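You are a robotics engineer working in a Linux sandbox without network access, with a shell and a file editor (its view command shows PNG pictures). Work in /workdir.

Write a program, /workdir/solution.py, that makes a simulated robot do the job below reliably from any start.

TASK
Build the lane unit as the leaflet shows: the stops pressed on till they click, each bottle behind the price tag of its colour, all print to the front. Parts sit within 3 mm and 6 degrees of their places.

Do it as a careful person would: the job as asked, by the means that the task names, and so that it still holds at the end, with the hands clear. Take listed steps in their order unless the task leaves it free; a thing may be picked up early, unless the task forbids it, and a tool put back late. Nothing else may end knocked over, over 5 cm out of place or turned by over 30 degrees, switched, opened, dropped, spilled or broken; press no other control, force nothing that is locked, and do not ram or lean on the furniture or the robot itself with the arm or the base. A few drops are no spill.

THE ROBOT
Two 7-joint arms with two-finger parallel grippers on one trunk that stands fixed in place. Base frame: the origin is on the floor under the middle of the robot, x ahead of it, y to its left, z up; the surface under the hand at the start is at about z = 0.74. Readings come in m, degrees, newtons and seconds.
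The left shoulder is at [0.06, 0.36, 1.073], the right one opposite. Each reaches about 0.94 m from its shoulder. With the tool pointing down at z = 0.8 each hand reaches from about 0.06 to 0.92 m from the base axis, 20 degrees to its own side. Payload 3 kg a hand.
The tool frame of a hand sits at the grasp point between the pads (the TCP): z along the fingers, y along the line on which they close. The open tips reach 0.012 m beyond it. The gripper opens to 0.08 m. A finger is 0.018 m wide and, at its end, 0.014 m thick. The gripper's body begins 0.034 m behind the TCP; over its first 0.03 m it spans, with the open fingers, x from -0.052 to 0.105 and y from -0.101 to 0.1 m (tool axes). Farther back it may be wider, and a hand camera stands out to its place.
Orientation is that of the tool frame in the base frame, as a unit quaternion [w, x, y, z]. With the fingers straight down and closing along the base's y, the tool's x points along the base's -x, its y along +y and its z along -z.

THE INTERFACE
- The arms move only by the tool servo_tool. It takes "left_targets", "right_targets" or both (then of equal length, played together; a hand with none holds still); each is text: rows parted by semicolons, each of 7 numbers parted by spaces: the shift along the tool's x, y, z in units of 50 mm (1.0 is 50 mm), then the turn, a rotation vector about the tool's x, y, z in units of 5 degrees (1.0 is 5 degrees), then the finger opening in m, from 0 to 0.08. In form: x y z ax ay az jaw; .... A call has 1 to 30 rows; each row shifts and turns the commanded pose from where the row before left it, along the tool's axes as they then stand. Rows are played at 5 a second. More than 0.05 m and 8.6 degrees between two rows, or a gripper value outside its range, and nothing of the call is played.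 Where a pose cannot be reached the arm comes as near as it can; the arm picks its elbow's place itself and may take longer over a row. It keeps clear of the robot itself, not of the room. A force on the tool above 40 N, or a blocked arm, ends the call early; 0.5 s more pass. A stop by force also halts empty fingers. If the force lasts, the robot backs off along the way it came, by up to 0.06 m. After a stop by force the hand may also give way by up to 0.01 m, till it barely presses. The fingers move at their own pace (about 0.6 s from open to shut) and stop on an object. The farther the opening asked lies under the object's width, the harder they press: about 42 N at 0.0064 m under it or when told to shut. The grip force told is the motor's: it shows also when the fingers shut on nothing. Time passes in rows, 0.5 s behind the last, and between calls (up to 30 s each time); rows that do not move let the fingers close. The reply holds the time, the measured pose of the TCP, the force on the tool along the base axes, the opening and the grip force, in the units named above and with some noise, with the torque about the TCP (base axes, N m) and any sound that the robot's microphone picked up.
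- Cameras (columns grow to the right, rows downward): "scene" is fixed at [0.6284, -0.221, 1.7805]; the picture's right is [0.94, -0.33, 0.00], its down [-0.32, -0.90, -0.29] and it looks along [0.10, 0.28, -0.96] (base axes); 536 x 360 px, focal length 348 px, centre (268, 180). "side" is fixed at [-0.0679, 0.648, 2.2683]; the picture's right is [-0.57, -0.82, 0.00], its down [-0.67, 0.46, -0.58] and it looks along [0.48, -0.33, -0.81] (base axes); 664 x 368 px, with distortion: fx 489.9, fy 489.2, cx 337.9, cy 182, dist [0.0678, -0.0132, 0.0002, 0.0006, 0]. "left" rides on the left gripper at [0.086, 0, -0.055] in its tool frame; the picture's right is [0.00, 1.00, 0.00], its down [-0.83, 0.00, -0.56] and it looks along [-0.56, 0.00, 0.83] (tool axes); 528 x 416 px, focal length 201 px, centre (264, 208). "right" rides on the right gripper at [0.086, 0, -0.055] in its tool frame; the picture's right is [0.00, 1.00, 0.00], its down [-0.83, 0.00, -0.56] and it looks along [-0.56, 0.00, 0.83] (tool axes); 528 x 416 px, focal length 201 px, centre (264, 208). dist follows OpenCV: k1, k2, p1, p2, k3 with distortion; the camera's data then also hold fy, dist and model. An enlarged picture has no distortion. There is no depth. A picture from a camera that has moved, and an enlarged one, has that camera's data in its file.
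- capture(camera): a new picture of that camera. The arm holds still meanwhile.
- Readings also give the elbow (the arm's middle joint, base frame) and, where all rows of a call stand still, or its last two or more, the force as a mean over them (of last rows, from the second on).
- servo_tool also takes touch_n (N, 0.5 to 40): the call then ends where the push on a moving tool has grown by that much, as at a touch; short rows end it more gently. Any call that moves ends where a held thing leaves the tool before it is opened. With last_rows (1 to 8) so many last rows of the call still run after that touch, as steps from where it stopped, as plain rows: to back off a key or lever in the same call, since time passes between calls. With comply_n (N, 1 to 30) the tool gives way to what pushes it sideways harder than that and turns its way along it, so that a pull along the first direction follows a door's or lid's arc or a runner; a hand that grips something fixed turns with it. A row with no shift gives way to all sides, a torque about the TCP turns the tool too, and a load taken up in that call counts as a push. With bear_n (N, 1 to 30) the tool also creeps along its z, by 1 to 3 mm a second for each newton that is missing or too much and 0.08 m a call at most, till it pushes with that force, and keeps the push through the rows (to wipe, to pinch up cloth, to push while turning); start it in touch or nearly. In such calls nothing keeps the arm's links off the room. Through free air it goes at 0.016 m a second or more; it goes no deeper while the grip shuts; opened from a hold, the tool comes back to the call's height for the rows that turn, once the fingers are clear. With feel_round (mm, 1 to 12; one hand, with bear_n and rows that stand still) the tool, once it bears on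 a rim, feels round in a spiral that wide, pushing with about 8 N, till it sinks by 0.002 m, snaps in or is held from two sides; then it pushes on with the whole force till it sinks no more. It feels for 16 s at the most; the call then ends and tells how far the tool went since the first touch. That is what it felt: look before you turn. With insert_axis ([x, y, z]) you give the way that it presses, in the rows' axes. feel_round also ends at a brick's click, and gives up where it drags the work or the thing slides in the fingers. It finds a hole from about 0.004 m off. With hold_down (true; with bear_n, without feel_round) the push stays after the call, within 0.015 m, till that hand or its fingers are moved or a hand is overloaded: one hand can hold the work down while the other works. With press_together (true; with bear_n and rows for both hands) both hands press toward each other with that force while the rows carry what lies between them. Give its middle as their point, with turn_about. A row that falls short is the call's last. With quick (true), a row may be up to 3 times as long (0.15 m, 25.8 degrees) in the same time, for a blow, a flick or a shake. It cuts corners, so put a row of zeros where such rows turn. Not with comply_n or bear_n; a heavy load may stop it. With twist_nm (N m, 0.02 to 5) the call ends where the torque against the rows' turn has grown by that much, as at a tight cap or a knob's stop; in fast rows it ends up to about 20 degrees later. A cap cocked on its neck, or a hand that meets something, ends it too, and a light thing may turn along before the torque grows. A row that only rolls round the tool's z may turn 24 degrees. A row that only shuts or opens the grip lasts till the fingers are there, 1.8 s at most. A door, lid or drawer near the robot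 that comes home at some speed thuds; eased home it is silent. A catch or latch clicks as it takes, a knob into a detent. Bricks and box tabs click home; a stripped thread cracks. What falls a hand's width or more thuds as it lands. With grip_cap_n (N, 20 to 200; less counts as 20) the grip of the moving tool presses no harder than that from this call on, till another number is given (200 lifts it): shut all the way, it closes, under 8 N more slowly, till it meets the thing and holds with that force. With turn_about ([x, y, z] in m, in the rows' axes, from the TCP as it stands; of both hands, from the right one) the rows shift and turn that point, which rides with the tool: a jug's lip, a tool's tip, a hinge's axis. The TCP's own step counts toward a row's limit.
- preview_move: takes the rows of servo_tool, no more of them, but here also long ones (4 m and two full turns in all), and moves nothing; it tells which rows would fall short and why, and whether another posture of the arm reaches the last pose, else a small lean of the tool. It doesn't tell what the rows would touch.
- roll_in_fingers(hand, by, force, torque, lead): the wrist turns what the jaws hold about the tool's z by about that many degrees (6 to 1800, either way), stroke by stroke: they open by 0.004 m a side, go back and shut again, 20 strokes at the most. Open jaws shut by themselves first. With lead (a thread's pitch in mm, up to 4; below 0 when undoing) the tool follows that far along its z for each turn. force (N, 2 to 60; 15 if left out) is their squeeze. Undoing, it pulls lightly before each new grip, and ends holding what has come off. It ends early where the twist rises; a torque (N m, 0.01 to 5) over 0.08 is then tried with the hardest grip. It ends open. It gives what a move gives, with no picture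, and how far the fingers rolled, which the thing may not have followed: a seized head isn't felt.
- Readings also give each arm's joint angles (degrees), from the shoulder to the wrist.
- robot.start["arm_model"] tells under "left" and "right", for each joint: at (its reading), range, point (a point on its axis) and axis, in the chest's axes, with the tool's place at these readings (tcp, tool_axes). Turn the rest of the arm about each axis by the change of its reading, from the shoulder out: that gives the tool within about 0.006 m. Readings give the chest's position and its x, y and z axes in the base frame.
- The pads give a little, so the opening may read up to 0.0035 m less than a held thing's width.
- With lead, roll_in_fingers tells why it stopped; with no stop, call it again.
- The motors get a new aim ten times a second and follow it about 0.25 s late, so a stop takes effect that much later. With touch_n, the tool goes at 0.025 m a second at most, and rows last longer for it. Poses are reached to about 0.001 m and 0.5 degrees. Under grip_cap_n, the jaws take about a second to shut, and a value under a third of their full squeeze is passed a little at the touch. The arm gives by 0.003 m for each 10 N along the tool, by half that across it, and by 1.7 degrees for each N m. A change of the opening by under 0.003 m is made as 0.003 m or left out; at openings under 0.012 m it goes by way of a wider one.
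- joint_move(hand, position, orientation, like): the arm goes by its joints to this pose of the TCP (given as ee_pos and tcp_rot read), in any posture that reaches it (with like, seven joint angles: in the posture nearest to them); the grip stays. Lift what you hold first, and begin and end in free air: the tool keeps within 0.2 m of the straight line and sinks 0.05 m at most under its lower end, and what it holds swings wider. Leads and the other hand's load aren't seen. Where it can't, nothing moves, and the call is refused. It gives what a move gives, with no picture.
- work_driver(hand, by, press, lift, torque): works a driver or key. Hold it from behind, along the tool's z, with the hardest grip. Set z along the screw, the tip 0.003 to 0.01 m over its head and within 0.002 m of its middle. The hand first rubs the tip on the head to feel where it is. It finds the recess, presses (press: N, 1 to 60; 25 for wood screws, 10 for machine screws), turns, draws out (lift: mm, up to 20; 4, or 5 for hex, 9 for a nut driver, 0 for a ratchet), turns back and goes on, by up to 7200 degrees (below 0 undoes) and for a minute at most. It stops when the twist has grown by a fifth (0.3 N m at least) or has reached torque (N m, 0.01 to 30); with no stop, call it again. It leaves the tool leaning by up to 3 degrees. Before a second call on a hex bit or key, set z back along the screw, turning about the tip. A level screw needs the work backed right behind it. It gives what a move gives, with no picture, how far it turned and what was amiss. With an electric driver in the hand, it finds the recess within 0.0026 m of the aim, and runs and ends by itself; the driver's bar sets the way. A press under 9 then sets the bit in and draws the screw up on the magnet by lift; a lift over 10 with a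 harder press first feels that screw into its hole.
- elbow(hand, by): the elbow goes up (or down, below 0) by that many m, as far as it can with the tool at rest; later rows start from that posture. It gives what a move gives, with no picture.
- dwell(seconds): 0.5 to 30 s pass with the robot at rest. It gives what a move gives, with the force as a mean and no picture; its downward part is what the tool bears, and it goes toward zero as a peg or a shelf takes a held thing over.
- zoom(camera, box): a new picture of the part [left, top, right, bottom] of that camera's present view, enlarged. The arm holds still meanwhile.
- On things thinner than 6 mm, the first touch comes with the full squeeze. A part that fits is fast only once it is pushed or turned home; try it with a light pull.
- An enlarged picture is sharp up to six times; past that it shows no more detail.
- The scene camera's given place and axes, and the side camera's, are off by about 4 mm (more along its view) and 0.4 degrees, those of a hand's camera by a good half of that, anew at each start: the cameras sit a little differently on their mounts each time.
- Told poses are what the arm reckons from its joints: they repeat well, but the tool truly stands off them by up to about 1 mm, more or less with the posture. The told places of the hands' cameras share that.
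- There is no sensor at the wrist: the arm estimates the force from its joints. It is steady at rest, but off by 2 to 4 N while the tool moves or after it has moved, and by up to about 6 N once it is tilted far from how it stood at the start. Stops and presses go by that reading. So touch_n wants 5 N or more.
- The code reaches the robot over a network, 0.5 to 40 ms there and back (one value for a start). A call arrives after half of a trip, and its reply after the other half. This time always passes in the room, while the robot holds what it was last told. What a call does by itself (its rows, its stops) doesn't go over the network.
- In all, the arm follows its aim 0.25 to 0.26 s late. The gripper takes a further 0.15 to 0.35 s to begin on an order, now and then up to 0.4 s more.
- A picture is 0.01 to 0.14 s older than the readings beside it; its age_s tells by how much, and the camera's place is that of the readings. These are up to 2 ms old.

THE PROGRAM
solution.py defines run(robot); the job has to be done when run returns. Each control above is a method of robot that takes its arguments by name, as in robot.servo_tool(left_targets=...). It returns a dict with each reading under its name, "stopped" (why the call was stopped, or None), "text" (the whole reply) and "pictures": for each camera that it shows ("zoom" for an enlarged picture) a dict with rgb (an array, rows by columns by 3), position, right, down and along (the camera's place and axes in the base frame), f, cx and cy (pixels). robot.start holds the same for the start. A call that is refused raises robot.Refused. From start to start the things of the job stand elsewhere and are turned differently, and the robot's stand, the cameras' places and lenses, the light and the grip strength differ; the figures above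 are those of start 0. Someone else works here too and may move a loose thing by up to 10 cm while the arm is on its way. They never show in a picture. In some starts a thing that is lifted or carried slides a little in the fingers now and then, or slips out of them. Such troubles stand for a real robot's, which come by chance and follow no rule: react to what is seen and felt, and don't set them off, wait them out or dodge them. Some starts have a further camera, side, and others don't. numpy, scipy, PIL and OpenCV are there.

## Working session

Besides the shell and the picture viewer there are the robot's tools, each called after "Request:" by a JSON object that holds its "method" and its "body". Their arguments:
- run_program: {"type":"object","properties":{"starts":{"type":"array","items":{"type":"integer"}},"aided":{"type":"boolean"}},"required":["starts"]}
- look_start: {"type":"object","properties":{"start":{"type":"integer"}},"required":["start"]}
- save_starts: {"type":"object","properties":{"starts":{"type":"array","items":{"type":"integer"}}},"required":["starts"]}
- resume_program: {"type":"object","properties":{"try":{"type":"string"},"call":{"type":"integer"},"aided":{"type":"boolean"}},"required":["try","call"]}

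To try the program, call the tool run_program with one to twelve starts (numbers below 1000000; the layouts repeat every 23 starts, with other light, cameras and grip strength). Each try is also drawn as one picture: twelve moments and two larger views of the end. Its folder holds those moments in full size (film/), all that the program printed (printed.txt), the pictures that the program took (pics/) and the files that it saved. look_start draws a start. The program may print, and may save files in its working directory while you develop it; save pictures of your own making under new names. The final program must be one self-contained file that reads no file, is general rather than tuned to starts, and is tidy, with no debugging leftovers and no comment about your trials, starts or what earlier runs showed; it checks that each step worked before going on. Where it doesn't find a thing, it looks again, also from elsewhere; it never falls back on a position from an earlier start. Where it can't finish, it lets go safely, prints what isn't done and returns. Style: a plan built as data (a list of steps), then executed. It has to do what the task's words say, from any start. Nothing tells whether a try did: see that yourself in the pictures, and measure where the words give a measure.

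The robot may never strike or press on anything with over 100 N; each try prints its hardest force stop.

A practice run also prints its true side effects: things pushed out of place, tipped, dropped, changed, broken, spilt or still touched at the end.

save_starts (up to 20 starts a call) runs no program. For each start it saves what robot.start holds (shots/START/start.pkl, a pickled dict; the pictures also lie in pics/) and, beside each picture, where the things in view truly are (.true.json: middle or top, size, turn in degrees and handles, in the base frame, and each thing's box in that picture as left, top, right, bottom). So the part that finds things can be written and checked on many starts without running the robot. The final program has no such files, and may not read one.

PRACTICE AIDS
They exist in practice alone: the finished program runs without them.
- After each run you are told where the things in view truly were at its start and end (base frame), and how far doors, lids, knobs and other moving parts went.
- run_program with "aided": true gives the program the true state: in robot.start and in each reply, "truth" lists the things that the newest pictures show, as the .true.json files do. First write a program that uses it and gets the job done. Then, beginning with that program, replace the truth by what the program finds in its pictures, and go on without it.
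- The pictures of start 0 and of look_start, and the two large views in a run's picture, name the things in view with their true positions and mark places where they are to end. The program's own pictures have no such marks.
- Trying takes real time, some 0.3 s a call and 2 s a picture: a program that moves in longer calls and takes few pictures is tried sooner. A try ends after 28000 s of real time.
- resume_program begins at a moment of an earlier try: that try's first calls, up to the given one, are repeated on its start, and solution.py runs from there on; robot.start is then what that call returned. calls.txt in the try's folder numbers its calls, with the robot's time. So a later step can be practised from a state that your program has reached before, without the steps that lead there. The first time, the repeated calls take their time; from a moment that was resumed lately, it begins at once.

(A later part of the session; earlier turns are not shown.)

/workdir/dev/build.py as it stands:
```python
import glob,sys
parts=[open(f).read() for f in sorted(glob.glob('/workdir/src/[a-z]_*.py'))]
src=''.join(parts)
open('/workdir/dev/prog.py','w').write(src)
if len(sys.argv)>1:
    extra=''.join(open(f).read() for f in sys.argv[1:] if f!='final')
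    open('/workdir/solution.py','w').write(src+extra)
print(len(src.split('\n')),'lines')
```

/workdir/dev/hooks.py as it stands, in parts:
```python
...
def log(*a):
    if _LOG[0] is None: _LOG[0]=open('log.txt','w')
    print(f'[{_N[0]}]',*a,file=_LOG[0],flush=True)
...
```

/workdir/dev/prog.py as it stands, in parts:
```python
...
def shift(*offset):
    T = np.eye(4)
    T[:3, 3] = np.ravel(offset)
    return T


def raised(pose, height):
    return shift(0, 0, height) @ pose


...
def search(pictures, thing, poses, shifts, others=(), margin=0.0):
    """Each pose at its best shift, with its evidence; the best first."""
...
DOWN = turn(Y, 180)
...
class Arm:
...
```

View /workdir/runs/015_start6/o375_find.jpg

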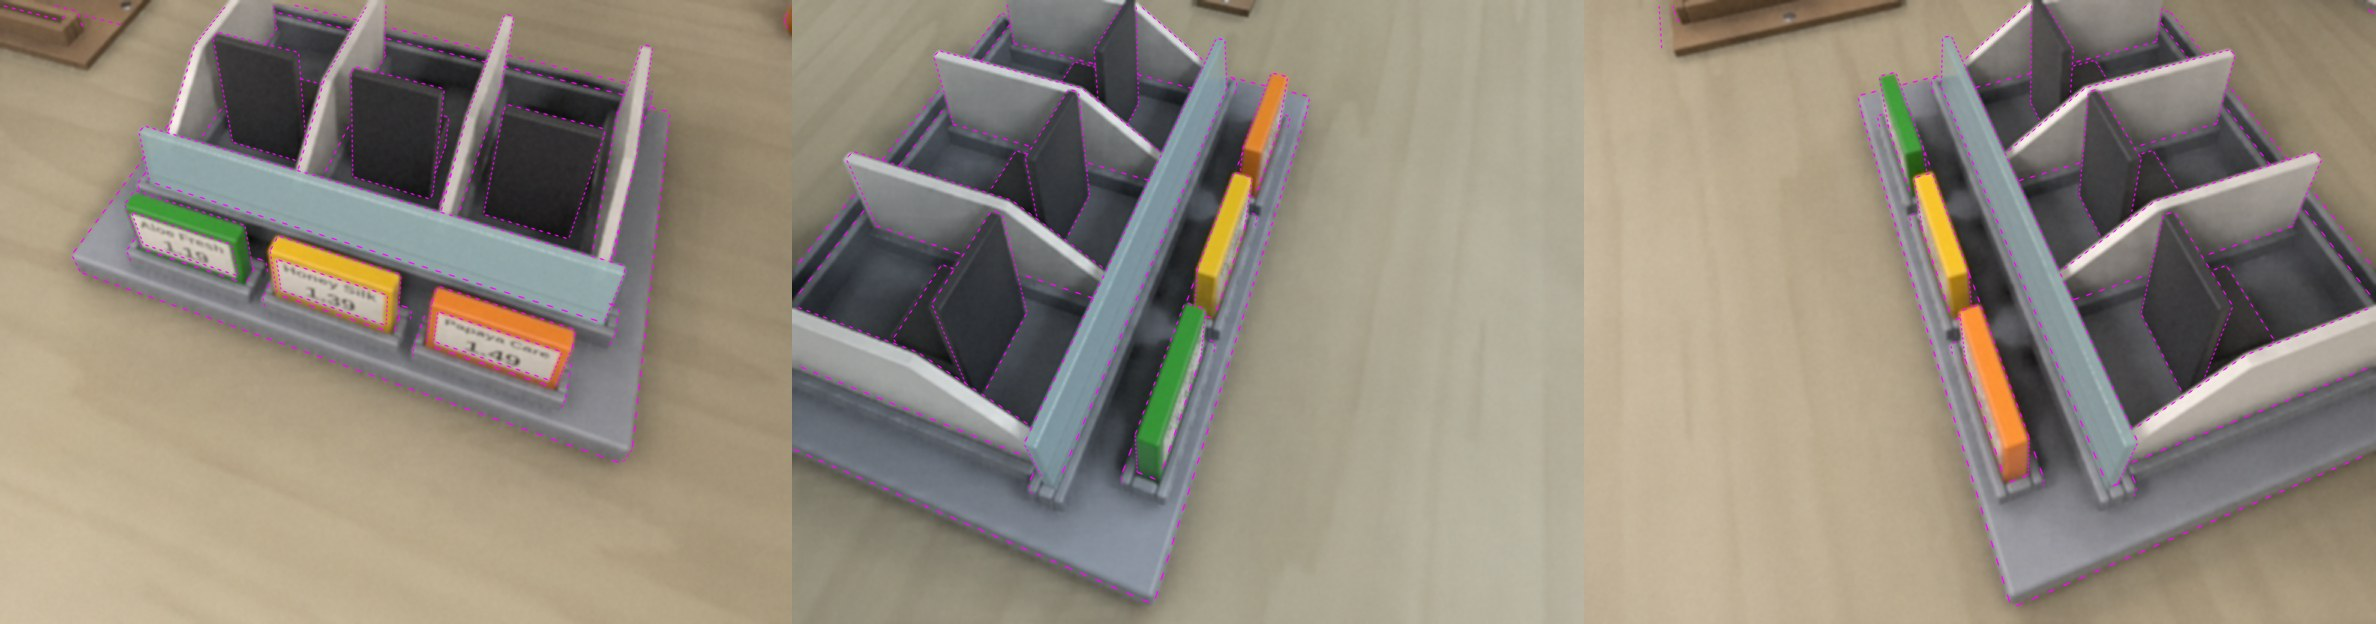

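```bash
cd /workdir && W=200 dev/lg 015_start14 | awk '/===== back board/{f=1} f' | grep -v "sits.*True" | head -60
```

```text
[556] ===== back board 984s
[556] ROUTE board/teal left 48 (0 40 136) w4 lean20 r709 q-97 askew-4 -> lean20 r709 q-76 final 0s
[561] check board/teal sup 0.66 e 0.91 len 3.7 moved (1.1 2.0 -0.0)(0.0 0.0 0.0) TRUTH d(-0.1 0.9 -0.0) yaw -90.0 tilt 0
[568]   felt False part on base (112.5 282.5 50.1)(-0.1 -4.2 -0.4) from (104.1 281.5 6.2)(-0.1 0.0 -0.3)
[571]   felt False part on base (68.6 0.2 40.2)(-0.0 -0.1 0.0) from (66.8 -1.1 65.9)(-0.0 -0.1 0.0)
[574] register True sup 0.72 e 0.71 len 11.5 (763.6 50.0 740.0)(0.1 -0.1 -0.0) ['(-0.37 0.61 -1.92 0.02 -0.08 0.06)'] TRUTH d(-0.4 0.9 -0.0) yaw -90.0 tilt 0
[574] in_hand board/teal sup 0.81 e 0.89 len 8.4 slid (-1.7 0.1 -0.8)(0.1 -0.1 -0.1) on base (68.3 -1.5 41.0)(-0.1 0.1 0.1) 
[576]   felt False part on base (66.7 0.1 32.6)(-0.1 0.1 -0.4) from (67.7 -0.7 42.1)(-0.2 0.1 0.2)
[582]   felt True part on base (67.5 -0.3 14.3)(-0.1 0.2 0.2) from (67.6 0.1 33.3)(0.0 0.1 0.1)
[586] register True sup 0.66 e 0.62 len 9.4 (763.8 50.1 739.7)(0.1 -0.1 -0.0) ['(-0.67 0.44 -1.97 0.04 -0.02 0.07)'] TRUTH d(-0.2 1.1 -0.3) yaw -90.0 tilt 0
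[586] find board/teal LOST None UNFACED  3s 
[586] sits board/teal False sup 0.12 e 0.23 len 9.2 -> LOST None 
[586] TROUBLE the part does not sit in its place
[586] ===== back board 1027s
[593] preview refused left 3 (765.0 50.1 950.1)(0.0 170.0 0.0)
[594] preview refused left 4 (765.0 50.1 950.1)(0.0 170.0 0.0)
[595] preview refused left 4 (765.0 50.1 950.1)(0.0 170.0 0.0)
[596] preview refused left 6 (765.0 50.1 950.1)(0.0 170.0 0.0)
[601] find board/teal LOST None UNFACED  4s 
[607] find board/teal sup 0.46 e 0.48 len 5.8 (848.0 29.6 740.0)(0.0 -0.0 -0.6)   3s TRUTH d(20.0 -20.4 -14.0) yaw -90.0 tilt 3
[607] ROUTE board/teal left 37 (0 76 136) w4 lean40 r703 q-88 askew-4 -> lean40 r690 q-85 final 0s
[612] find board/teal sup 0.40 e 0.48 len 2.8 (573.7 -270.7 742.0)(-39.6 83.6 39.6)   1s TRUTH d(-206.7 -262.7 -87.0) yaw -90.0 tilt 3
[612] check board/teal sup 0.40 e 0.48 len 2.8 moved (-271.3 -303.1 2.0)(-40.0 83.4 40.0) TRUTH d(-206.7 -262.7 -87.0) yaw -90.0 tilt 3
[612] ROUTE board/teal NONE 0s
[612] TROUBLE no grasp suits the part
[612] ===== back board 1057s
[621] find board/teal LOST None UNFACED  1s 
[627] find board/teal sup 0.44 e 0.50 len 6.1 (865.0 40.9 740.0)(-0.0 0.0 -0.8)   3s TRUTH d(30.0 -9.1 -14.0) yaw -90.0 tilt 3
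[627] ROUTE board/teal NONE 0s
[627] TROUBLE no grasp suits the part
[627] ===== back board 1075s
[636] find board/teal LOST None UNFACED  4s 
[642] find board/teal sup 0.42 e 0.47 len 6.2 (864.3 40.8 740.0)(-0.0 0.0 -0.7)   2s TRUTH d(29.3 -9.2 -14.0) yaw -90.0 tilt 3
[642] ROUTE board/teal NONE 0s
[642] TROUBLE no grasp suits the part
[642] ===== back board 1095s
[651] find board/teal sup 0.37 e 0.40 len 10.0 (828.3 50.1 769.1)(0.4 40.2 0.1)  ODD 5s TRUTH d(41.7 -0.4 -2.6) yaw -90.0 tilt 3
[659] find board/teal sup 0.80 e 0.85 len 6.7 (830.6 48.6 752.6)(-0.3 3.4 -0.1) UNFACED ODD 3s TRUTH d(-0.0 -0.9 -1.5) yaw -90.0 tilt 3
[659] ROUTE board/teal left 33 (0 76 136) w4 lean45 r705 q-85 -> lean45 r689 q-87 final 0s
[664] check board/teal sup 0.66 e 0.86 len 4.3 moved (0.9 1.3 0.5)(0.9 -0.2 0.1) TRUTH d(0.6 -0.8 -1.0) yaw -90.0 tilt 3
[669]   felt False part on base (67.0 0.3 58.9)(0.5 3.3 -0.2) from (67.6 -0.1 13.3)(0.5 3.3 -0.0)
[674]   felt False part on base (68.2 0.8 40.3)(0.1 -0.2 -0.1) from (68.2 -0.8 64.7)(-0.3 0.1 0.2)
[677] register True sup 0.70 e 0.69 len 9.3 (763.7 49.9 739.5)(0.1 -0.1 -0.0) ['(-0.53 0.53 -1.95 0.02 -0.07 0.05)'] TRUTH d(-0.3 0.8 -0.5) yaw -90.0 tilt 0
[677] in_hand board/teal sup 0.79 e 0.87 len 8.3 slid (1.3 0.1 -1.6)(0.1 -0.8 -0.3) on base (67.7 1.7 41.4)(-0.5 0.0 -0.1) UNFACED
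[679]   felt False part on base (67.6 0.1 32.9)(0.2 -0.1 0.1) from (66.7 -0.1 42.4)(-0.0 0.3 -0.0)
[680]   felt True part on base (68.3 -0.1 14.8)(-0.2 0.0 0.1) from (67.6 0.1 32.9)(0.2 -0.1 0.1)
[684] register True sup 0.66 e 0.65 len 8.5 (764.3 49.6 738.8)(0.0 0.0 -0.1) ['(-0.46 0.01 -0.42 0.02 -0.09 0.11)'] TRUTH d(0.3 0.6 -1.2) yaw -90.0 tilt 0
[692] register True sup 0.79 e 0.73 len 12.6 (763.8 48.7 739.1)(0.0 0.0 -0.1) ['(0.29 -0.23 -0.51 -0.00 -0.18 0.17)'] TRUTH d(-0.2 -0.3 -0.9) yaw -90.0 tilt 0
[694] END 1175s
```

```bash
cd /workdir && W=200 dev/lg 015_start2 | awk '/===== back board/{f=1} f' | grep -v "sits.*True" | head -48
```

```text
[534] ===== back board 892s
[534] ROUTE board/teal left 52 (0 20 136) w4 lean25 r711 q-97 askew-4 -> lean25 r708 q-76 final 0s
[539] check board/teal sup 0.62 e 0.83 len 3.4 moved (-0.1 0.3 0.0)(0.0 -0.0 0.3) TRUTH d(0.2 0.3 -0.0) yaw -90.0 tilt 0
[546]   felt False part on base (117.0 281.7 52.7)(0.2 -4.0 -0.7) from (107.9 280.6 6.7)(0.0 0.0 -0.5)
[549]   felt False part on base (67.3 -0.9 39.3)(-0.1 -0.0 0.1) from (67.6 0.7 66.9)(-0.1 -0.0 0.1)
[552] register True sup 0.62 e 0.60 len 8.3 (763.7 49.4 740.4)(0.0 -0.1 0.7) ['(-1.33 0.20 -1.09 -0.02 -0.09 -0.18)'] TRUTH d(-0.4 1.4 0.4) yaw -89.0 tilt 0
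[552] in_hand board/teal sup 0.76 e 0.92 len 7.6 slid (0.4 0.0 -0.2)(0.0 -0.1 -0.0) on base (66.8 -1.3 38.7)(-0.3 0.1 -0.1) 
[554]   felt False part on base (69.0 1.0 33.1)(0.2 -0.2 -0.1) from (66.6 -1.9 38.7)(-0.2 0.1 -0.0)
[564]   felt True part on base (68.1 -0.8 13.6)(-0.2 0.3 0.0) from (67.2 0.3 32.5)(0.2 -0.1 0.0)
[568] register True sup 0.55 e 0.57 len 8.9 (765.3 49.3 739.9)(0.0 0.1 0.6) ['(-2.09 -1.13 -0.27 -0.05 -0.06 0.04)'] TRUTH d(1.3 1.3 -0.1) yaw -89.0 tilt 0
[568] find board/teal sup 0.36 e 0.55 len 7.7 (832.1 48.7 756.8)(0.4 0.9 1.5)  ODD 3s TRUTH d(-1.8 -0.8 2.8) yaw -89.0 tilt 3
[568] sits board/teal False sup 0.18 e 0.28 len 8.4 -> sup 0.36 e 0.55 len 7.7 (66.8 -1.2 17.0)(0.4 0.8 1.0) TRUTH d(-1.8 -0.8 2.8) yaw -89.0 tilt 3
[568] TROUBLE the part does not sit in its place
[568] ===== back board 938s
[568] ROUTE board/teal left 25 (0 76 136) w4 lean40 r691 q-83 -> lean40 r691 q-85 final 0s
[573] check board/teal sup 0.59 e 0.86 len 3.9 moved (-1.5 1.9 -3.0)(-0.0 2.5 -0.7) TRUTH d(-0.2 1.3 -0.3) yaw -89.0 tilt 3
[580]   felt False part on base (66.6 0.7 58.8)(0.2 3.1 0.3) from (65.2 0.7 14.0)(0.3 3.2 0.2)
[585]   felt False part on base (67.5 0.0 40.1)(-0.1 0.1 0.2) from (66.1 -0.7 65.6)(-0.1 0.1 -0.3)
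[588] register True sup 0.56 e 0.55 len 10.6 (763.8 49.6 740.3)(0.0 -0.1 0.6) ['(-1.42 0.10 -0.88 -0.06 -0.09 -0.07)'] TRUTH d(-0.3 1.6 0.3) yaw -89.0 tilt 0
[588] in_hand board/teal sup 0.80 e 0.88 len 6.2 slid (7.1 -0.3 9.4)(0.7 -0.1 0.2) on base (66.9 -0.8 27.3)(-0.1 0.7 -0.5) 
[589] ROUTE board/teal left 8 (0 77 148) w4 - -> lean40 r685 q-84 final 0s
[594]   felt False part on base (69.5 -1.1 40.6)(-0.2 -0.2 0.3) from (67.1 0.2 64.7)(0.2 0.0 -0.3)
[597] register True sup 0.64 e 0.61 len 10.3 (763.5 49.5 740.2)(0.0 -0.1 0.6) ['(-1.15 0.24 -1.09 -0.01 -0.09 -0.08)'] TRUTH d(-0.6 1.5 0.2) yaw -89.0 tilt 0
[597] in_hand board/teal sup 0.70 e 0.85 len 7.3 slid (0.2 0.0 -0.5)(-0.6 0.2 -0.2) on base (71.2 0.9 41.4)(0.1 -0.7 0.8) 
[599]   felt False part on base (67.0 -0.6 33.9)(-0.4 0.2 -0.2) from (67.8 0.0 40.4)(0.3 0.1 0.3)
[602] register True sup 0.62 e 0.60 len 9.7 (763.6 49.7 740.4)(0.0 -0.1 0.7) ['(-1.40 0.09 -0.66 -0.04 -0.11 -0.12)'] TRUTH d(-0.4 1.7 0.4) yaw -89.0 tilt 0
[602] in_hand board/teal sup 0.79 e 0.88 len 6.8 slid (0.2 0.0 0.0)(0.1 -0.0 0.1) on base (66.2 -0.1 33.7)(-0.4 0.2 -0.4) 
[604]   felt False part on base (67.9 0.2 33.3)(-0.1 -0.1 0.1) from (68.5 -0.4 35.0)(-0.1 -0.1 0.2)
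[613]   felt True part on base (67.6 -0.7 13.8)(-0.2 -0.2 0.2) from (68.6 -0.4 33.1)(0.0 -0.2 0.1)
[617] register True sup 0.60 e 0.57 len 9.2 (763.4 49.3 740.4)(0.1 -0.1 0.7) ['(-1.07 0.12 -1.15 -0.04 -0.07 -0.12)'] TRUTH d(-0.6 1.3 0.4) yaw -89.0 tilt 0
[617] find board/teal LOST None UNFACED  3s 
[617] sits board/teal False sup 0.04 e 0.12 len 8.6 -> LOST None 
[617] TROUBLE the part does not sit in its place
[617] ===== back board 1009s
[626] preview refused right 3 (500.0 -420.0 1050.0)(0.0 180.0 0.0)
[627] preview refused right 4 (500.0 -420.0 1050.0)(0.0 180.0 0.0)
[628] preview refused right 4 (500.0 -420.0 1050.0)(0.0 180.0 0.0)
[629] preview refused right 6 (500.0 -420.0 1050.0)(0.0 180.0 0.0)
[629] find board/teal LOST None UNFACED  3s 
[630] preview refused right 3 (500.0 -420.0 1050.0)(0.0 180.0 0.0)
[631] preview refused right 4 (500.0 -420.0 1050.0)(0.0 180.0 0.0)
[632] preview refused right 4 (500.0 -420.0 1050.0)(0.0 180.0 0.0)
[633] preview refused right 6 (500.0 -420.0 1050.0)(0.0 180.0 0.0)
[634] preview refused right 3 (602.6 -197.8 1015.6)(-14.4 164.4 1.9)
[635] preview refused right 4 (602.6 -197.8 1015.6)(-14.4 164.4 1.9)
[636] preview refused right 4 (602.6 -197.8 1015.6)(-14.4 164.4 1.9)
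[637] preview refused right 6 (602.6 -197.8 1015.6)(-14.4 164.4 1.9)
[638] preview refused right 3 (500.0 -420.0 1050.0)(0.0 180.0 0.0)
```

```bash
cd /workdir && W=170 dev/lg 015_start14 577 585; echo; W=170 dev/lg 015_start14 678 683; echo; W=170 dev/lg 015_start2 562 567; echo; W=170 dev/lg 015_start2 611 616; echo;  W=200 dev/lg 015_start2 | awk '/===== back board/{f=1} f' | grep -v "sits.*True\|preview" | tail -n +40 | head -50
```

```text
[577]     l t=797.2 1  (830.2 90.9 907.4) F (-1.2 -0.9 -0.9) op 4.0 
[578]     l t=798.0 1  (831.8 90.5 907.4) F (-1.5 0.1 0.3) op 4.0 
[579]     l t=798.7 1  (830.4 90.9 908.0) F (0.3 -0.6 0.6) op 4.0 
[580]     l t=799.4 1  (831.2 91.0 907.6) F (-0.9 -0.3 0.0) op 4.0 
[581]     l t=800.1 1  (831.3 90.9 908.1) F (0.2 -0.6 -0.4) op 4.0 
[582]     l t=801.9 5 {'touch_n': 6} (831.2 90.9 888.9) F (0.2 -0.4 1.6) op 4.0 stopped in row 5 (left hand): TOUCH
[582]   felt True part on base (67.5 -0.3 14.3)(-0.1 0.2 0.2) from (67.6 0.1 33.3)(0.0 0.1 0.1)
[583]     l t=803.0 1  (830.8 91.0 888.9) F (0.2 -0.4 0.8) op 11.9 
[584]     l t=804.8 6  (830.2 90.3 958.9) F (-0.7 -1.9 -2.2) op 11.9 

[678]     l t=926.6 1  (830.9 123.5 917.6) F (-0.3 -1.4 -0.3) op 4.0 
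[679]     l t=927.5 2 {'touch_n': 8} (830.7 123.1 908.4) F (-0.9 -0.1 1.0) op 4.0 
[679]   felt False part on base (67.6 0.1 32.9)(0.2 -0.1 0.1) from (66.7 -0.1 42.4)(-0.0 0.3 -0.0)
[680]     l t=929.3 5 {'touch_n': 6} (831.6 123.8 889.8) F (-0.3 -0.6 1.3) op 4.0 stopped in row 5 (left hand): TOUCH
[680]   felt True part on base (68.3 -0.1 14.8)(-0.2 0.0 0.1) from (67.6 0.1 32.9)(0.2 -0.1 0.1)
[681]     l t=930.7 1  (830.9 123.3 890.0) F (0.5 0.2 0.5) op 11.9 
[682]     l t=932.5 6  (830.6 123.5 959.8) F (-1.6 0.3 -3.4) op 11.9 

[562]     l t=755.5 1  (830.0 69.6 909.0) F (0.5 -1.1 -0.1) op 3.8 stops so far: 1, the hardest at 40 N
[563]     l t=757.0 5 {'touch_n': 6} (831.7 69.5 890.0) F (-1.7 0.0 4.3) op 3.8 stops so far: 1, the hardest at 40 N
[564]     l t=757.7 1  (831.9 69.5 890.0) F (-1.3 0.1 -1.5) op 3.8 stops so far: 1, the hardest at 40 N
[564]   felt True part on base (68.1 -0.8 13.6)(-0.2 0.3 0.0) from (67.2 0.3 32.5)(0.2 -0.1 0.0)
[565]     l t=759.3 1  (832.1 69.1 890.3) F (1.3 1.2 -1.5) op 11.9 stops so far: 1, the hardest at 40 N
[566]     l t=761.0 6  (831.8 69.3 960.8) F (-0.9 0.3 -3.5) op 11.9 stops so far: 1, the hardest at 40 N

[611]     l t=806.6 1  (830.6 127.4 921.6) F (-1.0 -0.1 -1.8) op 3.8 stops so far: 1, the hardest at 40 N
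[612]     l t=807.4 1  (830.4 126.0 921.3) F (-2.1 -1.0 -1.5) op 3.8 stops so far: 1, the hardest at 40 N
[613]     l t=809.1 5 {'touch_n': 6} (829.4 126.1 901.7) F (0.2 0.7 -1.1) op 3.8 stops so far: 1, the hardest at 40 N | stopped in row 5 (left hand): TOUCH
[613]   felt True part on base (67.6 -0.7 13.8)(-0.2 -0.2 0.2) from (68.6 -0.4 33.1)(0.0 -0.2 0.1)
[614]     l t=810.3 1  (829.4 126.1 901.6) F (0.0 0.9 -1.1) op 11.9 stops so far: 1, the hardest at 40 N
[615]     l t=812.0 6  (829.5 125.9 971.8) F (0.5 -0.9 -1.4) op 11.9 stops so far: 1, the hardest at 40 N

[669] ROUTE board/teal left 18 (0 76 136) w4 lean35 r674 q-85 -> lean35 r689 q-83 final 0s
[674] check board/teal sup 0.67 e 0.88 len 5.5 moved (0.2 -0.9 2.5)(0.1 0.1 0.2) TRUTH d(0.5 -0.6 0.5) yaw -89.0 tilt 3
[680]   felt False part on base (70.1 -1.6 59.4)(0.0 -3.5 0.4) from (68.4 -1.9 14.2)(-0.2 -3.2 0.0)
[685]   felt False part on base (67.6 -0.5 40.1)(-0.2 0.0 -0.1) from (67.0 -0.4 65.0)(-0.2 0.0 -0.1)
[688] register True sup 0.64 e 0.61 len 12.3 (763.3 49.5 740.1)(0.0 -0.1 1.0) ['(-1.01 0.03 -0.94 -0.04 -0.04 -0.10)'] TRUTH d(-0.7 0.4 0.1) yaw -89.0 tilt 0
[688] in_hand board/teal sup 0.76 e 0.92 len 6.9 slid (1.4 -0.1 -0.2)(0.2 0.5 0.0) on base (67.0 2.1 39.8)(0.4 0.1 -0.5) 
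[690]   felt False part on base (67.7 -0.5 33.5)(0.1 -0.1 0.0) from (68.1 0.9 39.3)(0.4 0.1 0.0)
[699]   felt True part on base (68.0 0.3 13.6)(0.1 -0.1 0.0) from (67.0 -0.6 33.1)(-0.1 -0.0 0.1)
[703] register True sup 0.60 e 0.57 len 9.9 (763.4 49.7 740.4)(0.1 -0.1 1.0) ['(-1.14 0.04 -1.25 -0.04 -0.05 -0.11)'] TRUTH d(-0.6 0.7 0.4) yaw -89.0 tilt 0
[703] find board/teal sup 0.37 e 0.40 len 8.3 (816.8 48.5 788.1)(-1.3 -2.9 -6.6)  ODD 3s TRUTH d(-13.9 0.4 34.0) yaw -89.0 tilt 3
[703] sits board/teal False sup 0.05 e 0.12 len 9.0 -> sup 0.37 e 0.40 len 8.3 (53.4 -2.1 47.7)(-1.4 -2.8 -7.6) TRUTH d(-13.9 0.4 34.0) yaw -89.0 tilt 3
[703] TROUBLE the part does not sit in its place
[703] ===== back board 1115s
[703] ROUTE board/teal left 21 (0 76 136) w4 lean36 r684 q-90 -> lean35 r688 q-83 final 0s
[708] find board/teal sup 0.35 e 0.35 len 5.7 (819.1 48.4 787.0)(-1.6 -3.3 -5.9)  ODD 1s TRUTH d(-12.1 0.8 32.9) yaw -89.0 tilt 3
[708] check board/teal sup 0.35 e 0.35 len 5.7 moved (2.2 0.2 -1.2)(-0.3 -0.4 0.7) TRUTH d(-12.1 0.8 32.9) yaw -89.0 tilt 3
[716] TROUBLE the fingers do not get hold of the part
[716] ===== back board 1126s
[716] ROUTE board/teal left 21 (0 76 136) w4 lean37 r682 q90 -> lean35 r688 q97 final 0s
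[719] find board/teal LOST None UNFACED  1s 
[719] check board/teal LOST moved None 
[734] find board/teal LOST None UNFACED  4s 
[740] find board/teal sup 0.43 e 0.58 len 6.8 (830.5 50.9 770.2)(0.4 -2.7 1.0)  ODD 3s TRUTH d(-0.1 0.4 16.1) yaw -89.0 tilt 3
[749] find board/teal sup 0.77 e 0.83 len 10.3 (831.7 49.6 752.6)(0.0 -3.3 0.8)  ODD 4s TRUTH d(0.3 -0.5 -1.6) yaw -89.0 tilt 3
[749] ROUTE board/teal left 19 (0 76 136) w4 lean40 r672 q93 -> lean40 r686 q95 final 0s
[754] check board/teal sup 0.78 e 0.86 len 3.1 moved (0.1 -1.0 0.8)(-0.8 -0.1 0.3) TRUTH d(0.2 -0.4 -0.8) yaw -89.0 tilt 3
[761]   felt False part on base (69.7 -1.8 57.3)(-0.7 -3.7 0.2) from (68.3 -2.3 12.9)(-0.9 -3.3 0.0)
[766]   felt False part on base (68.0 0.3 39.3)(0.1 0.3 0.5) from (66.2 -0.1 65.9)(-0.3 0.2 -0.2)
[769] register True sup 0.55 e 0.50 len 11.5 (764.4 51.2 740.3)(-0.0 -0.0 2.1) ['(-0.88 0.48 -0.92 -0.03 -0.08 -0.11)'] TRUTH d(-0.6 0.2 0.3) yaw -88.0 tilt 0
[769] in_hand board/teal sup 0.79 e 0.89 len 6.1 slid (-6.5 -0.2 5.0)(0.4 -6.2 0.0) on base (68.5 14.5 24.7)(6.4 -0.2 -0.5) 
[770] ROUTE board/teal left 9 (-0 75 144) w4 - -> lean46 r683 q94 final 0s
[775]   felt False part on base (68.3 -0.7 39.3)(-0.0 -0.1 0.2) from (68.1 -0.2 65.8)(-0.1 -0.0 0.1)
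[778] register True sup 0.63 e 0.58 len 11.1 (764.2 51.1 740.2)(0.0 -0.1 2.1) ['(-0.92 0.36 -0.79 -0.06 0.03 -0.09)'] TRUTH d(-0.8 0.1 0.2) yaw -88.0 tilt 0
[778] in_hand board/teal sup 0.81 e 0.82 len 8.6 slid (-0.9 0.1 0.2)(0.1 -0.6 0.3) on base (68.9 1.3 38.5)(0.5 -0.4 -0.1) 
[780]   felt False part on base (67.1 0.8 32.7)(0.3 0.1 0.3) from (67.5 -0.8 38.9)(-0.2 -0.1 -0.1)
[789]   felt True part on base (67.0 0.1 27.9)(0.3 0.3 -0.2) from (66.7 0.8 33.4)(0.2 0.2 -0.1)
[792]   felt True part on base (69.1 1.3 12.0)(0.2 -0.3 -0.0) from (69.8 1.7 11.7)(0.3 0.5 0.1)
[795] register True sup 0.60 e 0.56 len 10.7 (764.0 51.1 740.2)(-0.0 -0.1 2.2) ['(-0.66 0.56 -1.11 -0.03 -0.02 -0.18)'] TRUTH d(-1.0 0.1 0.2) yaw -88.0 tilt 0
[795] in_hand board/teal sup 0.79 e 0.93 len 5.9 slid (0.7 0.3 -0.7)(-0.1 0.2 -0.2) on base (69.1 0.7 13.6)(0.0 -0.1 0.0) 
[799] register True sup 0.61 e 0.57 len 11.5 (764.4 51.8 740.0)(-0.0 -0.0 2.3) ['(-1.03 0.60 -0.61 -0.03 -0.11 -0.26)'] TRUTH d(-0.6 0.8 0.0) yaw -88.0 tilt 0
[807] register True sup 0.74 e 0.67 len 12.5 (764.6 50.4 739.5)(-0.0 -0.0 2.1) ['(0.09 0.26 -0.41 -0.06 -0.15 -0.11)'] TRUTH d(-0.4 -0.6 -0.5) yaw -88.0 tilt 0
[809] END 1271s
```

```bash
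cd /workdir && W=200 dev/lg 015_start1 | awk '/===== back board/{f=1} f' | grep -v "sits.*True\|preview" | head -64
```

```text
[492] ===== back board 885s
[492] ROUTE board/teal left 50 (0 76 136) w4 lean25 r710 q-97 askew-4 -> lean25 r709 q-76 final 0s
[497] check board/teal sup 0.56 e 0.83 len 3.7 moved (1.3 -0.6 -0.0)(0.0 -0.0 -0.1) TRUTH d(-0.0 0.4 -0.0) yaw -90.0 tilt 0
[503]   felt False part on base (113.9 284.4 51.1)(0.3 -4.0 0.0) from (105.6 284.5 6.2)(-0.0 -0.0 -0.1)
[506]   felt False part on base (68.4 -0.4 40.0)(-0.2 -0.1 0.1) from (67.6 -0.2 66.3)(-0.1 -0.1 -0.0)
[509] register True sup 0.58 e 0.54 len 12.4 (763.5 -3.6 740.3)(0.0 -0.1 0.3) ['(-0.49 0.08 0.36 -0.03 0.17 -0.02)'] TRUTH d(-0.6 0.4 0.3) yaw -90.0 tilt 0
[509] in_hand board/teal sup 0.73 e 0.87 len 7.1 slid (0.6 -0.1 0.1)(0.1 0.0 0.1) on base (67.5 -0.6 38.3)(-0.0 0.1 -0.2) 
[511]   felt False part on base (67.3 -0.0 33.0)(0.1 0.2 0.1) from (67.3 -0.1 38.4)(0.0 0.1 0.1)
[520]   felt True part on base (67.3 0.2 26.2)(-0.1 -0.1 -0.2) from (67.0 -0.5 33.7)(-0.4 0.1 -0.1)
[522]   felt True part on base (67.6 5.2 16.8)(-1.7 0.3 -0.2) from (67.0 2.6 18.4)(-2.8 0.5 -0.0)
[525] register True sup 0.51 e 0.49 len 11.3 (763.5 -3.6 740.4)(0.0 -0.1 0.3) ['(-0.39 0.01 0.13 -0.05 0.13 0.04)'] TRUTH d(-0.6 0.4 0.4) yaw -90.0 tilt 0
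[525] in_hand board/teal sup 0.78 e 0.89 len 5.7 slid (1.1 0.1 0.5)(0.2 -2.9 -0.1) on base (67.6 -0.3 18.9)(-4.1 0.3 -0.0) 
[526]   felt False part on base (68.1 0.8 33.0)(-3.7 0.2 -0.0) from (67.6 -0.3 18.9)(-4.1 0.3 -0.0)
[529] register True sup 0.53 e 0.50 len 11.4 (763.6 -3.8 740.4)(0.0 -0.1 0.3) ['(-0.48 -0.12 -0.10 -0.04 0.20 0.03)'] TRUTH d(-0.4 0.2 0.4) yaw -90.0 tilt 0
[529] in_hand board/teal sup 0.76 e 0.88 len 7.2 slid (0.0 -0.0 -0.0)(-0.2 0.0 -0.1) on base (68.6 1.0 33.4)(-3.7 0.1 0.1) 
[531]   felt False part on base (67.6 -0.1 32.9)(-0.1 0.0 0.1) from (66.4 0.4 39.0)(-0.1 0.2 0.1)
[532]   felt True part on base (68.3 -0.8 26.1)(-0.7 0.1 0.2) from (67.6 -0.1 32.9)(-0.1 0.0 0.1)
[534]   felt True part on base (69.2 1.6 12.4)(0.1 -0.1 0.3) from (69.6 1.7 12.6)(-0.2 0.2 -0.6)
[537] register True sup 0.56 e 0.52 len 11.3 (763.8 -3.6 740.6)(0.0 -0.1 0.3) ['(-0.67 -0.21 0.12 -0.06 0.15 0.02)'] TRUTH d(-0.2 0.4 0.6) yaw -90.0 tilt 0
[537] in_hand board/teal sup 0.76 e 0.83 len 6.1 slid (-1.7 -0.1 -0.6)(1.0 -7.1 0.3) on base (66.8 -16.3 23.5)(-6.9 0.7 -0.2) 
[538]   felt False part on base (66.3 -16.4 29.0)(-7.0 0.7 -0.2) from (66.8 -16.3 23.5)(-6.9 0.7 -0.2)
[541] register True sup 0.56 e 0.52 len 11.4 (763.7 -3.7 740.2)(0.0 -0.1 0.2) ['(-0.71 -0.26 0.25 -0.10 0.22 0.09)'] TRUTH d(-0.3 0.3 0.2) yaw -90.0 tilt 0
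[541] in_hand board/teal sup 0.72 e 0.83 len 7.0 slid (0.7 0.2 -0.1)(-0.2 0.1 -0.3) on base (67.8 -15.5 28.6)(-6.9 0.6 0.2) 
[542] ROUTE board/teal left 69 (-0 75 136) w4 - -> lean15 r559 q-61 PASS (0 -76 136) w4 0s
[544] TROUBLE the left hand has no clear way
[544] ===== back board 999s
[544] ROUTE board/teal left 94 (-0 75 136) w4 - -> lean15 r556 q-64 PASS (0 -76 136) w4 0s
[546] TROUBLE the left hand has no clear way
[546] ===== back board 1002s
[546] ROUTE board/teal left 119 (-0 75 136) w4 - -> lean24 r506 q-57 PASS (0 -76 136) w4 0s
[553] in_hand board/teal sup 0.77 e 0.94 len 6.8 slid (-0.7 -0.1 -0.7)(-0.9 0.2 -0.0) on base (-150.8 -26.7 120.9)(-8.5 3.0 8.4) 
[562] ROUTE board/teal right 14 (0 -76 136) w4 - -> lean40 r699 q-83 final 0s
[567]   felt False part on base (67.3 -0.1 40.1)(0.0 0.0 0.0) from (66.9 -0.6 64.9)(0.0 0.0 0.0)
[570] register True sup 0.64 e 0.62 len 10.6 (763.1 -4.7 739.9)(0.0 -0.1 0.3) ['(-1.09 -0.87 -0.36 0.06 0.06 0.01)'] TRUTH d(-0.9 -0.7 -0.1) yaw -90.0 tilt 0
[570] in_hand board/teal sup 0.75 e 0.89 len 7.9 slid (1.6 0.0 -1.2)(-0.1 0.0 0.3) on base (66.9 -1.0 40.4)(-0.0 0.3 0.0) 
[572]   felt False part on base (67.9 0.4 33.0)(0.0 -0.2 -0.1) from (67.7 0.1 40.2)(-0.0 0.3 -0.1)
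[580]   felt True part on base (67.7 -0.1 13.7)(0.3 -0.1 -0.1) from (67.6 0.2 32.7)(0.1 0.0 0.1)
[584] register True sup 0.60 e 0.56 len 8.8 (763.2 -5.2 740.6)(-0.0 -0.1 0.2) ['(-1.20 -0.98 -1.08 0.06 -0.05 0.10)'] 
[584] find board/teal LOST None UNFACED  3s 
[584] sits board/teal False sup 0.05 e 0.13 len 8.9 -> LOST None 
[584] TROUBLE the part does not sit in its place
[584] ===== back board 1069s
[596] find board/teal LOST None UNFACED  2s 
[614] find board/teal sup 0.30 e 0.30 len 4.8 (824.3 48.2 740.0)(0.0 -0.0 51.2)   3s TRUTH d(-2.7 52.2 -14.0) yaw -90.0 tilt 3
[614] ROUTE board/teal left 25 (0 76 136) w4 lean55 r554 q-44 -> lean55 r695 q-89 final 0s
[619] find board/teal sup 0.37 e 0.45 len 3.6 (812.3 50.9 740.0)(0.0 0.0 50.0)   1s TRUTH d(-14.7 54.9 -14.0) yaw -90.0 tilt 3
[619] check board/teal sup 0.37 e 0.45 len 3.6 moved (-5.4 11.1 0.0)(0.0 0.0 -1.2) TRUTH d(-14.7 54.9 -14.0) yaw -90.0 tilt 3
[619] ROUTE board/teal left 25 (0 76 136) w4 lean55 r543 q-46 -> lean55 r695 q-89 final 0s
[622] find board/teal sup 0.37 e 0.45 len 3.5 (801.9 85.1 740.0)(0.0 -0.0 69.2)   1s TRUTH d(-25.1 89.1 -14.0) yaw -90.0 tilt 3
[622] check board/teal sup 0.37 e 0.45 len 3.5 moved (19.5 30.0 -0.0)(0.0 -0.0 19.2) TRUTH d(-25.1 89.1 -14.0) yaw -90.0 tilt 3
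[622] ROUTE board/teal left 25 (0 76 136) w4 lean55 r518 q-1 -> lean55 r695 q-89 final 0s
[625] find board/teal LOST None UNFACED  1s 
[625] check board/teal LOST moved None 
[642] find board/teal sup 0.54 e 0.60 len 6.0 (829.2 -3.3 770.1)(-0.0 25.8 0.3)  ODD 4s TRUTH d(34.8 0.8 8.7) yaw -90.0 tilt 3
[657] find board/teal sup 0.40 e 0.49 len 9.7 (834.4 -64.1 854.4)(-89.8 -5.3 -0.0) UNFACED ODD 5s TRUTH d(3.0 14.8 25.5) yaw -90.0 tilt 3
[657] ROUTE board/teal NONE 1s
[657] TROUBLE no grasp suits the part
[657] ===== back board 1146s
[668] find board/teal LOST None UNFACED  4s 
[674] find board/teal sup 0.38 e 0.45 len 6.5 (851.5 18.6 740.0)(-0.0 -0.0 -0.2)   3s TRUTH d(24.5 22.6 -14.0) yaw -90.0 tilt 3
[674] ROUTE board/teal left 44 (0 76 136) w4 lean45 r707 q91 askew-4 -> lean45 r697 q96 final 0s
[679] find board/teal sup 0.47 e 0.46 len 2.6 (802.7 -191.2 740.0)(-0.0 0.0 0.2)   1s TRUTH d(-24.3 -187.2 -14.0) yaw -90.0 tilt 3
[679] check board/teal sup 0.47 e 0.46 len 2.6 moved (-48.2 -209.9 -0.0)(-0.0 0.0 0.3) TRUTH d(-24.3 -187.2 -14.0) yaw -90.0 tilt 3
[679] ROUTE board/teal right 23 (0 -76 136) w4 lean40 r658 q-94 -> lean40 r698 q-83 final 0s
```

```bash
cd /workdir && cat > /tmp/probe.py <<'E'

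def run(robot):
    r=robot.dwell(seconds=0.5)
    for h in ('left','right'): print(h,r[h+'_ee_pos'],r[h+'_tcp_rot'],r[h+'_joint angles'],r[h+'_elbow'])
    w,x,y,z=r['left_tcp_rot']; P=shift(1000*np.array(r['left_ee_pos'])); P[:3,:3]=Rotation.from_quat([x,y,z,w]).as_matrix()
    aside=shift(500,420,1050)@DOWN
    for path in ([raised(P,20)],[raised(P,100)],[shift(0,100,0)@P],[shift(-100,0,0)@P],[raised(P,100),aside],[aside]):
        rows=Arm.rows([P,*path],300,60)
        t=robot.preview_move(left_targets=";".join(" ".join(f"{v:.5f}" for v in (*row[:3]/50,*row[3:]/5,0.02)) for row in rows))['text']
        print(len(rows),[l for l in t.split('\n') if not l.split(':')[0].endswith(('ee_pos','tcp_rot','force','torque','opening','angles','elbow','position','axes','time'))])
E
python3 dev/build.py /tmp/probe.py; python3 - <<'E'
import re,glob,collections
st=collections.defaultdict(list)
for f in sorted(glob.glob('/workdir/runs/01[45]_*/log.txt')):
    for l in open(f):
        m=re.match(r'\[(\d+)\] (find|check) (\w+)/.* sup ([\d.]+) e ([\d.]+) len ([\d.]+)',l)
        if m:
            t=re.search(r'TRUTH d\(([-\d. ]+)\)',l); bad=t and max(abs(float(v)) for v in t.group(1).split())>6
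            st[(m.group(2) if int(m.group(1))>18 else 'survey',m.group(3),'BAD' if bad else 'ok')].append((float(m.group(4)),float(m.group(5))))
for k in sorted(st):
    v=sorted(st[k]); print(k,len(v),v[:4] if k[2]=='ok' else v[-6:])
E
```

```text
1737 lines
('check', 'board', 'BAD') 5 [(0.35, 0.35), (0.37, 0.45), (0.37, 0.45), (0.4, 0.48), (0.47, 0.46)]
('check', 'board', 'ok') 13 [(0.56, 0.83), (0.57, 0.9), (0.58, 0.84), (0.59, 0.86)]
('check', 'bottle', 'ok') 136 [(0.0, 0.0), (0.0, 0.0), (0.0, 0.0), (0.0, 0.0)]
('check', 'divider', 'ok') 45 [(0.74, 0.94), (0.78, 0.94), (0.78, 0.96), (0.8, 0.98)]
('check', 'fence', 'ok') 22 [(0.61, 0.56), (0.69, 0.59), (0.79, 0.96), (0.82, 0.93)]
('check', 'stop', 'ok') 54 [(0.0, 0.0), (0.45, 0.34), (0.58, 0.8), (0.62, 0.59)]
('check', 'tag', 'ok') 36 [(0.55, 0.68), (0.66, 0.84), (0.7, 0.89), (0.71, 0.78)]
('find', 'board', 'BAD') 17 [(0.43, 0.58), (0.44, 0.5), (0.46, 0.48), (0.47, 0.46), (0.49, 0.54), (0.54, 0.6)]
('find', 'board', 'ok') 6 [(0.36, 0.55), (0.56, 0.76), (0.59, 0.63), (0.72, 0.76)]
('find', 'bottle', 'ok') 6 [(0.66, 0.55), (0.68, 0.6), (0.7, 0.59), (0.74, 0.66)]
('find', 'divider', 'ok') 1 [(0.83, 0.83)]
('find', 'fence', 'ok') 17 [(0.65, 0.81), (0.68, 0.74), (0.81, 0.86), (0.82, 0.85)]
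('find', 'stop', 'ok') 5 [(0.6, 0.72), (0.76, 0.74), (0.77, 0.82), (0.79, 0.87)]
('find', 'tag', 'ok') 3 [(0.69, 0.72), (0.75, 0.68), (0.76, 0.77)]
('survey', 'base', 'ok') 8 [(0.6, 0.55), (0.6, 0.55), (0.62, 0.57), (0.63, 0.59)]
('survey', 'board', 'ok') 8 [(0.54, 0.71), (0.58, 0.67), (0.6, 0.77), (0.63, 0.8)]
('survey', 'bottle', 'ok') 24 [(0.45, 0.44), (0.46, 0.43), (0.49, 0.45), (0.49, 0.46)]
('survey', 'divider', 'ok') 32 [(0.65, 0.75), (0.69, 0.77), (0.71, 0.8), (0.72, 0.82)]
('survey', 'fence', 'ok') 8 [(0.65, 0.56), (0.81, 0.87), (0.84, 0.89), (0.85, 0.89)]
('survey', 'stop', 'ok') 24 [(0.55, 0.58), (0.55, 0.73), (0.55, 0.74), (0.56, 0.64)]
('survey', 'tag', 'ok') 24 [(0.52, 0.58), (0.53, 0.63), (0.55, 0.68), (0.56, 0.64)]
```

Request:
{"method": "resume_program", "body": {"try": "015_start6", "call": 421}}

```text
start 6: the program ran to its end; ended at 574 s after 7 calls; force stops 0; side effects: none; picture: runs/016_start6/film.png
truly, at the start (base frame, m): lane divider middle [0.665, 0.287, 0.77], turned -90.0 degrees; lane divider middle [0.665, 0.242, 0.77], turned -90.0 degrees; lane divider middle [0.665, 0.197, 0.77], turned -90.0 degrees; lane divider middle [0.665, 0.152, 0.77], turned -90.0 degrees; front fence middle [0.802, 0.23, 0.764], turned -90.0 degrees; back board middle [0.868, 0.23, 0.821], turned -90.0 degrees; price tag middle [0.745, -0.41, 0.763], turned -90.0 degrees; small shampoo bottle middle [0.955, -0.316, 0.791], turned -59.0 degrees; price tag middle [0.745, -0.26, 0.763], turned -90.0 degrees; small conditioner bottle middle [0.791, -0.467, 0.791], turned -123.0 degrees; price tag middle [0.745, -0.335, 0.763], turned -90.0 degrees; small conditioner bottle middle [0.947, -0.23, 0.791], turned -79.0 degrees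; lane stop middle [0.631, -0.188, 0.755], turned 160.0 degrees; lane stop middle [0.609, -0.29, 0.77], turned -64.0 degrees; lane stop middle [0.655, -0.398, 0.77], turned -60.0 degrees
truly, at the end (base frame, m): lane divider middle [0.778, 0.034, 0.778], turned -90.0 degrees; lane divider middle [0.778, -0.022, 0.778], turned -90.0 degrees; lane divider middle [0.777, -0.078, 0.778], turned -90.0 degrees; lane divider middle [0.777, -0.134, 0.778], turned -90.0 degrees; front fence middle [0.725, -0.05, 0.772], turned -90.0 degrees; back board middle [0.868, 0.23, 0.821], turned -90.0 degrees; price tag middle [0.698, 0.006, 0.771], turned -90.0 degrees; small shampoo bottle middle [0.955, -0.316, 0.791], turned -59.0 degrees; price tag middle [0.698, -0.05, 0.771], turned -90.0 degrees; small conditioner bottle middle [0.791, -0.467, 0.791], turned -123.0 degrees; price tag middle [0.697, -0.106, 0.771], turned -90.0 degrees; small conditioner bottle middle [0.947, -0.23, 0.791], turned -79.0 degrees; lane stop middle [0.773, -0.05, 0.784], turned -90.0 degrees; lane stop middle [0.773, -0.106, 0.784], turned -91.0 degrees; lane stop middle [0.773, 0.006, 0.784], turned -91.0 degrees; lane unit base middle [0.765, -0.05, 0.755], turned -90.0 degrees
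left [0.6806, 0.0002, 0.9507] [0.081, 0.423, 0.902, -0.038] [27.6, 31.8, 2.3, 94.1, 3.5, 44.5, -23.3] [0.268, 0.2481, 1.298]
right [0.7066, -0.1155, 0.959] [0.073, -0.57, 0.817, 0.05] [2.0, 29.5, 19.8, 98.1, -2.4, 47.4, -49.4] [0.282, -0.3241, 1.31]
1 ['every row is in reach']
1 ['left hand would fall short: row 1 (row 1: the arm would meet the other arm; short by 0.011 m and 0.0 degrees; no clear posture reaches the last pose from here; it does with the tool turned by [-9.0, 11.0, -3.0] degrees about the base axes)']
1 ['every row is in reach']
1 ['every row is in reach']
3 ['left hand would fall short: row 1 (row 1: the arm would meet the other arm; short by 0.011 m and 0.0 degrees; another posture of the arm reaches the last pose)']
2 ['every row is in reach']
```

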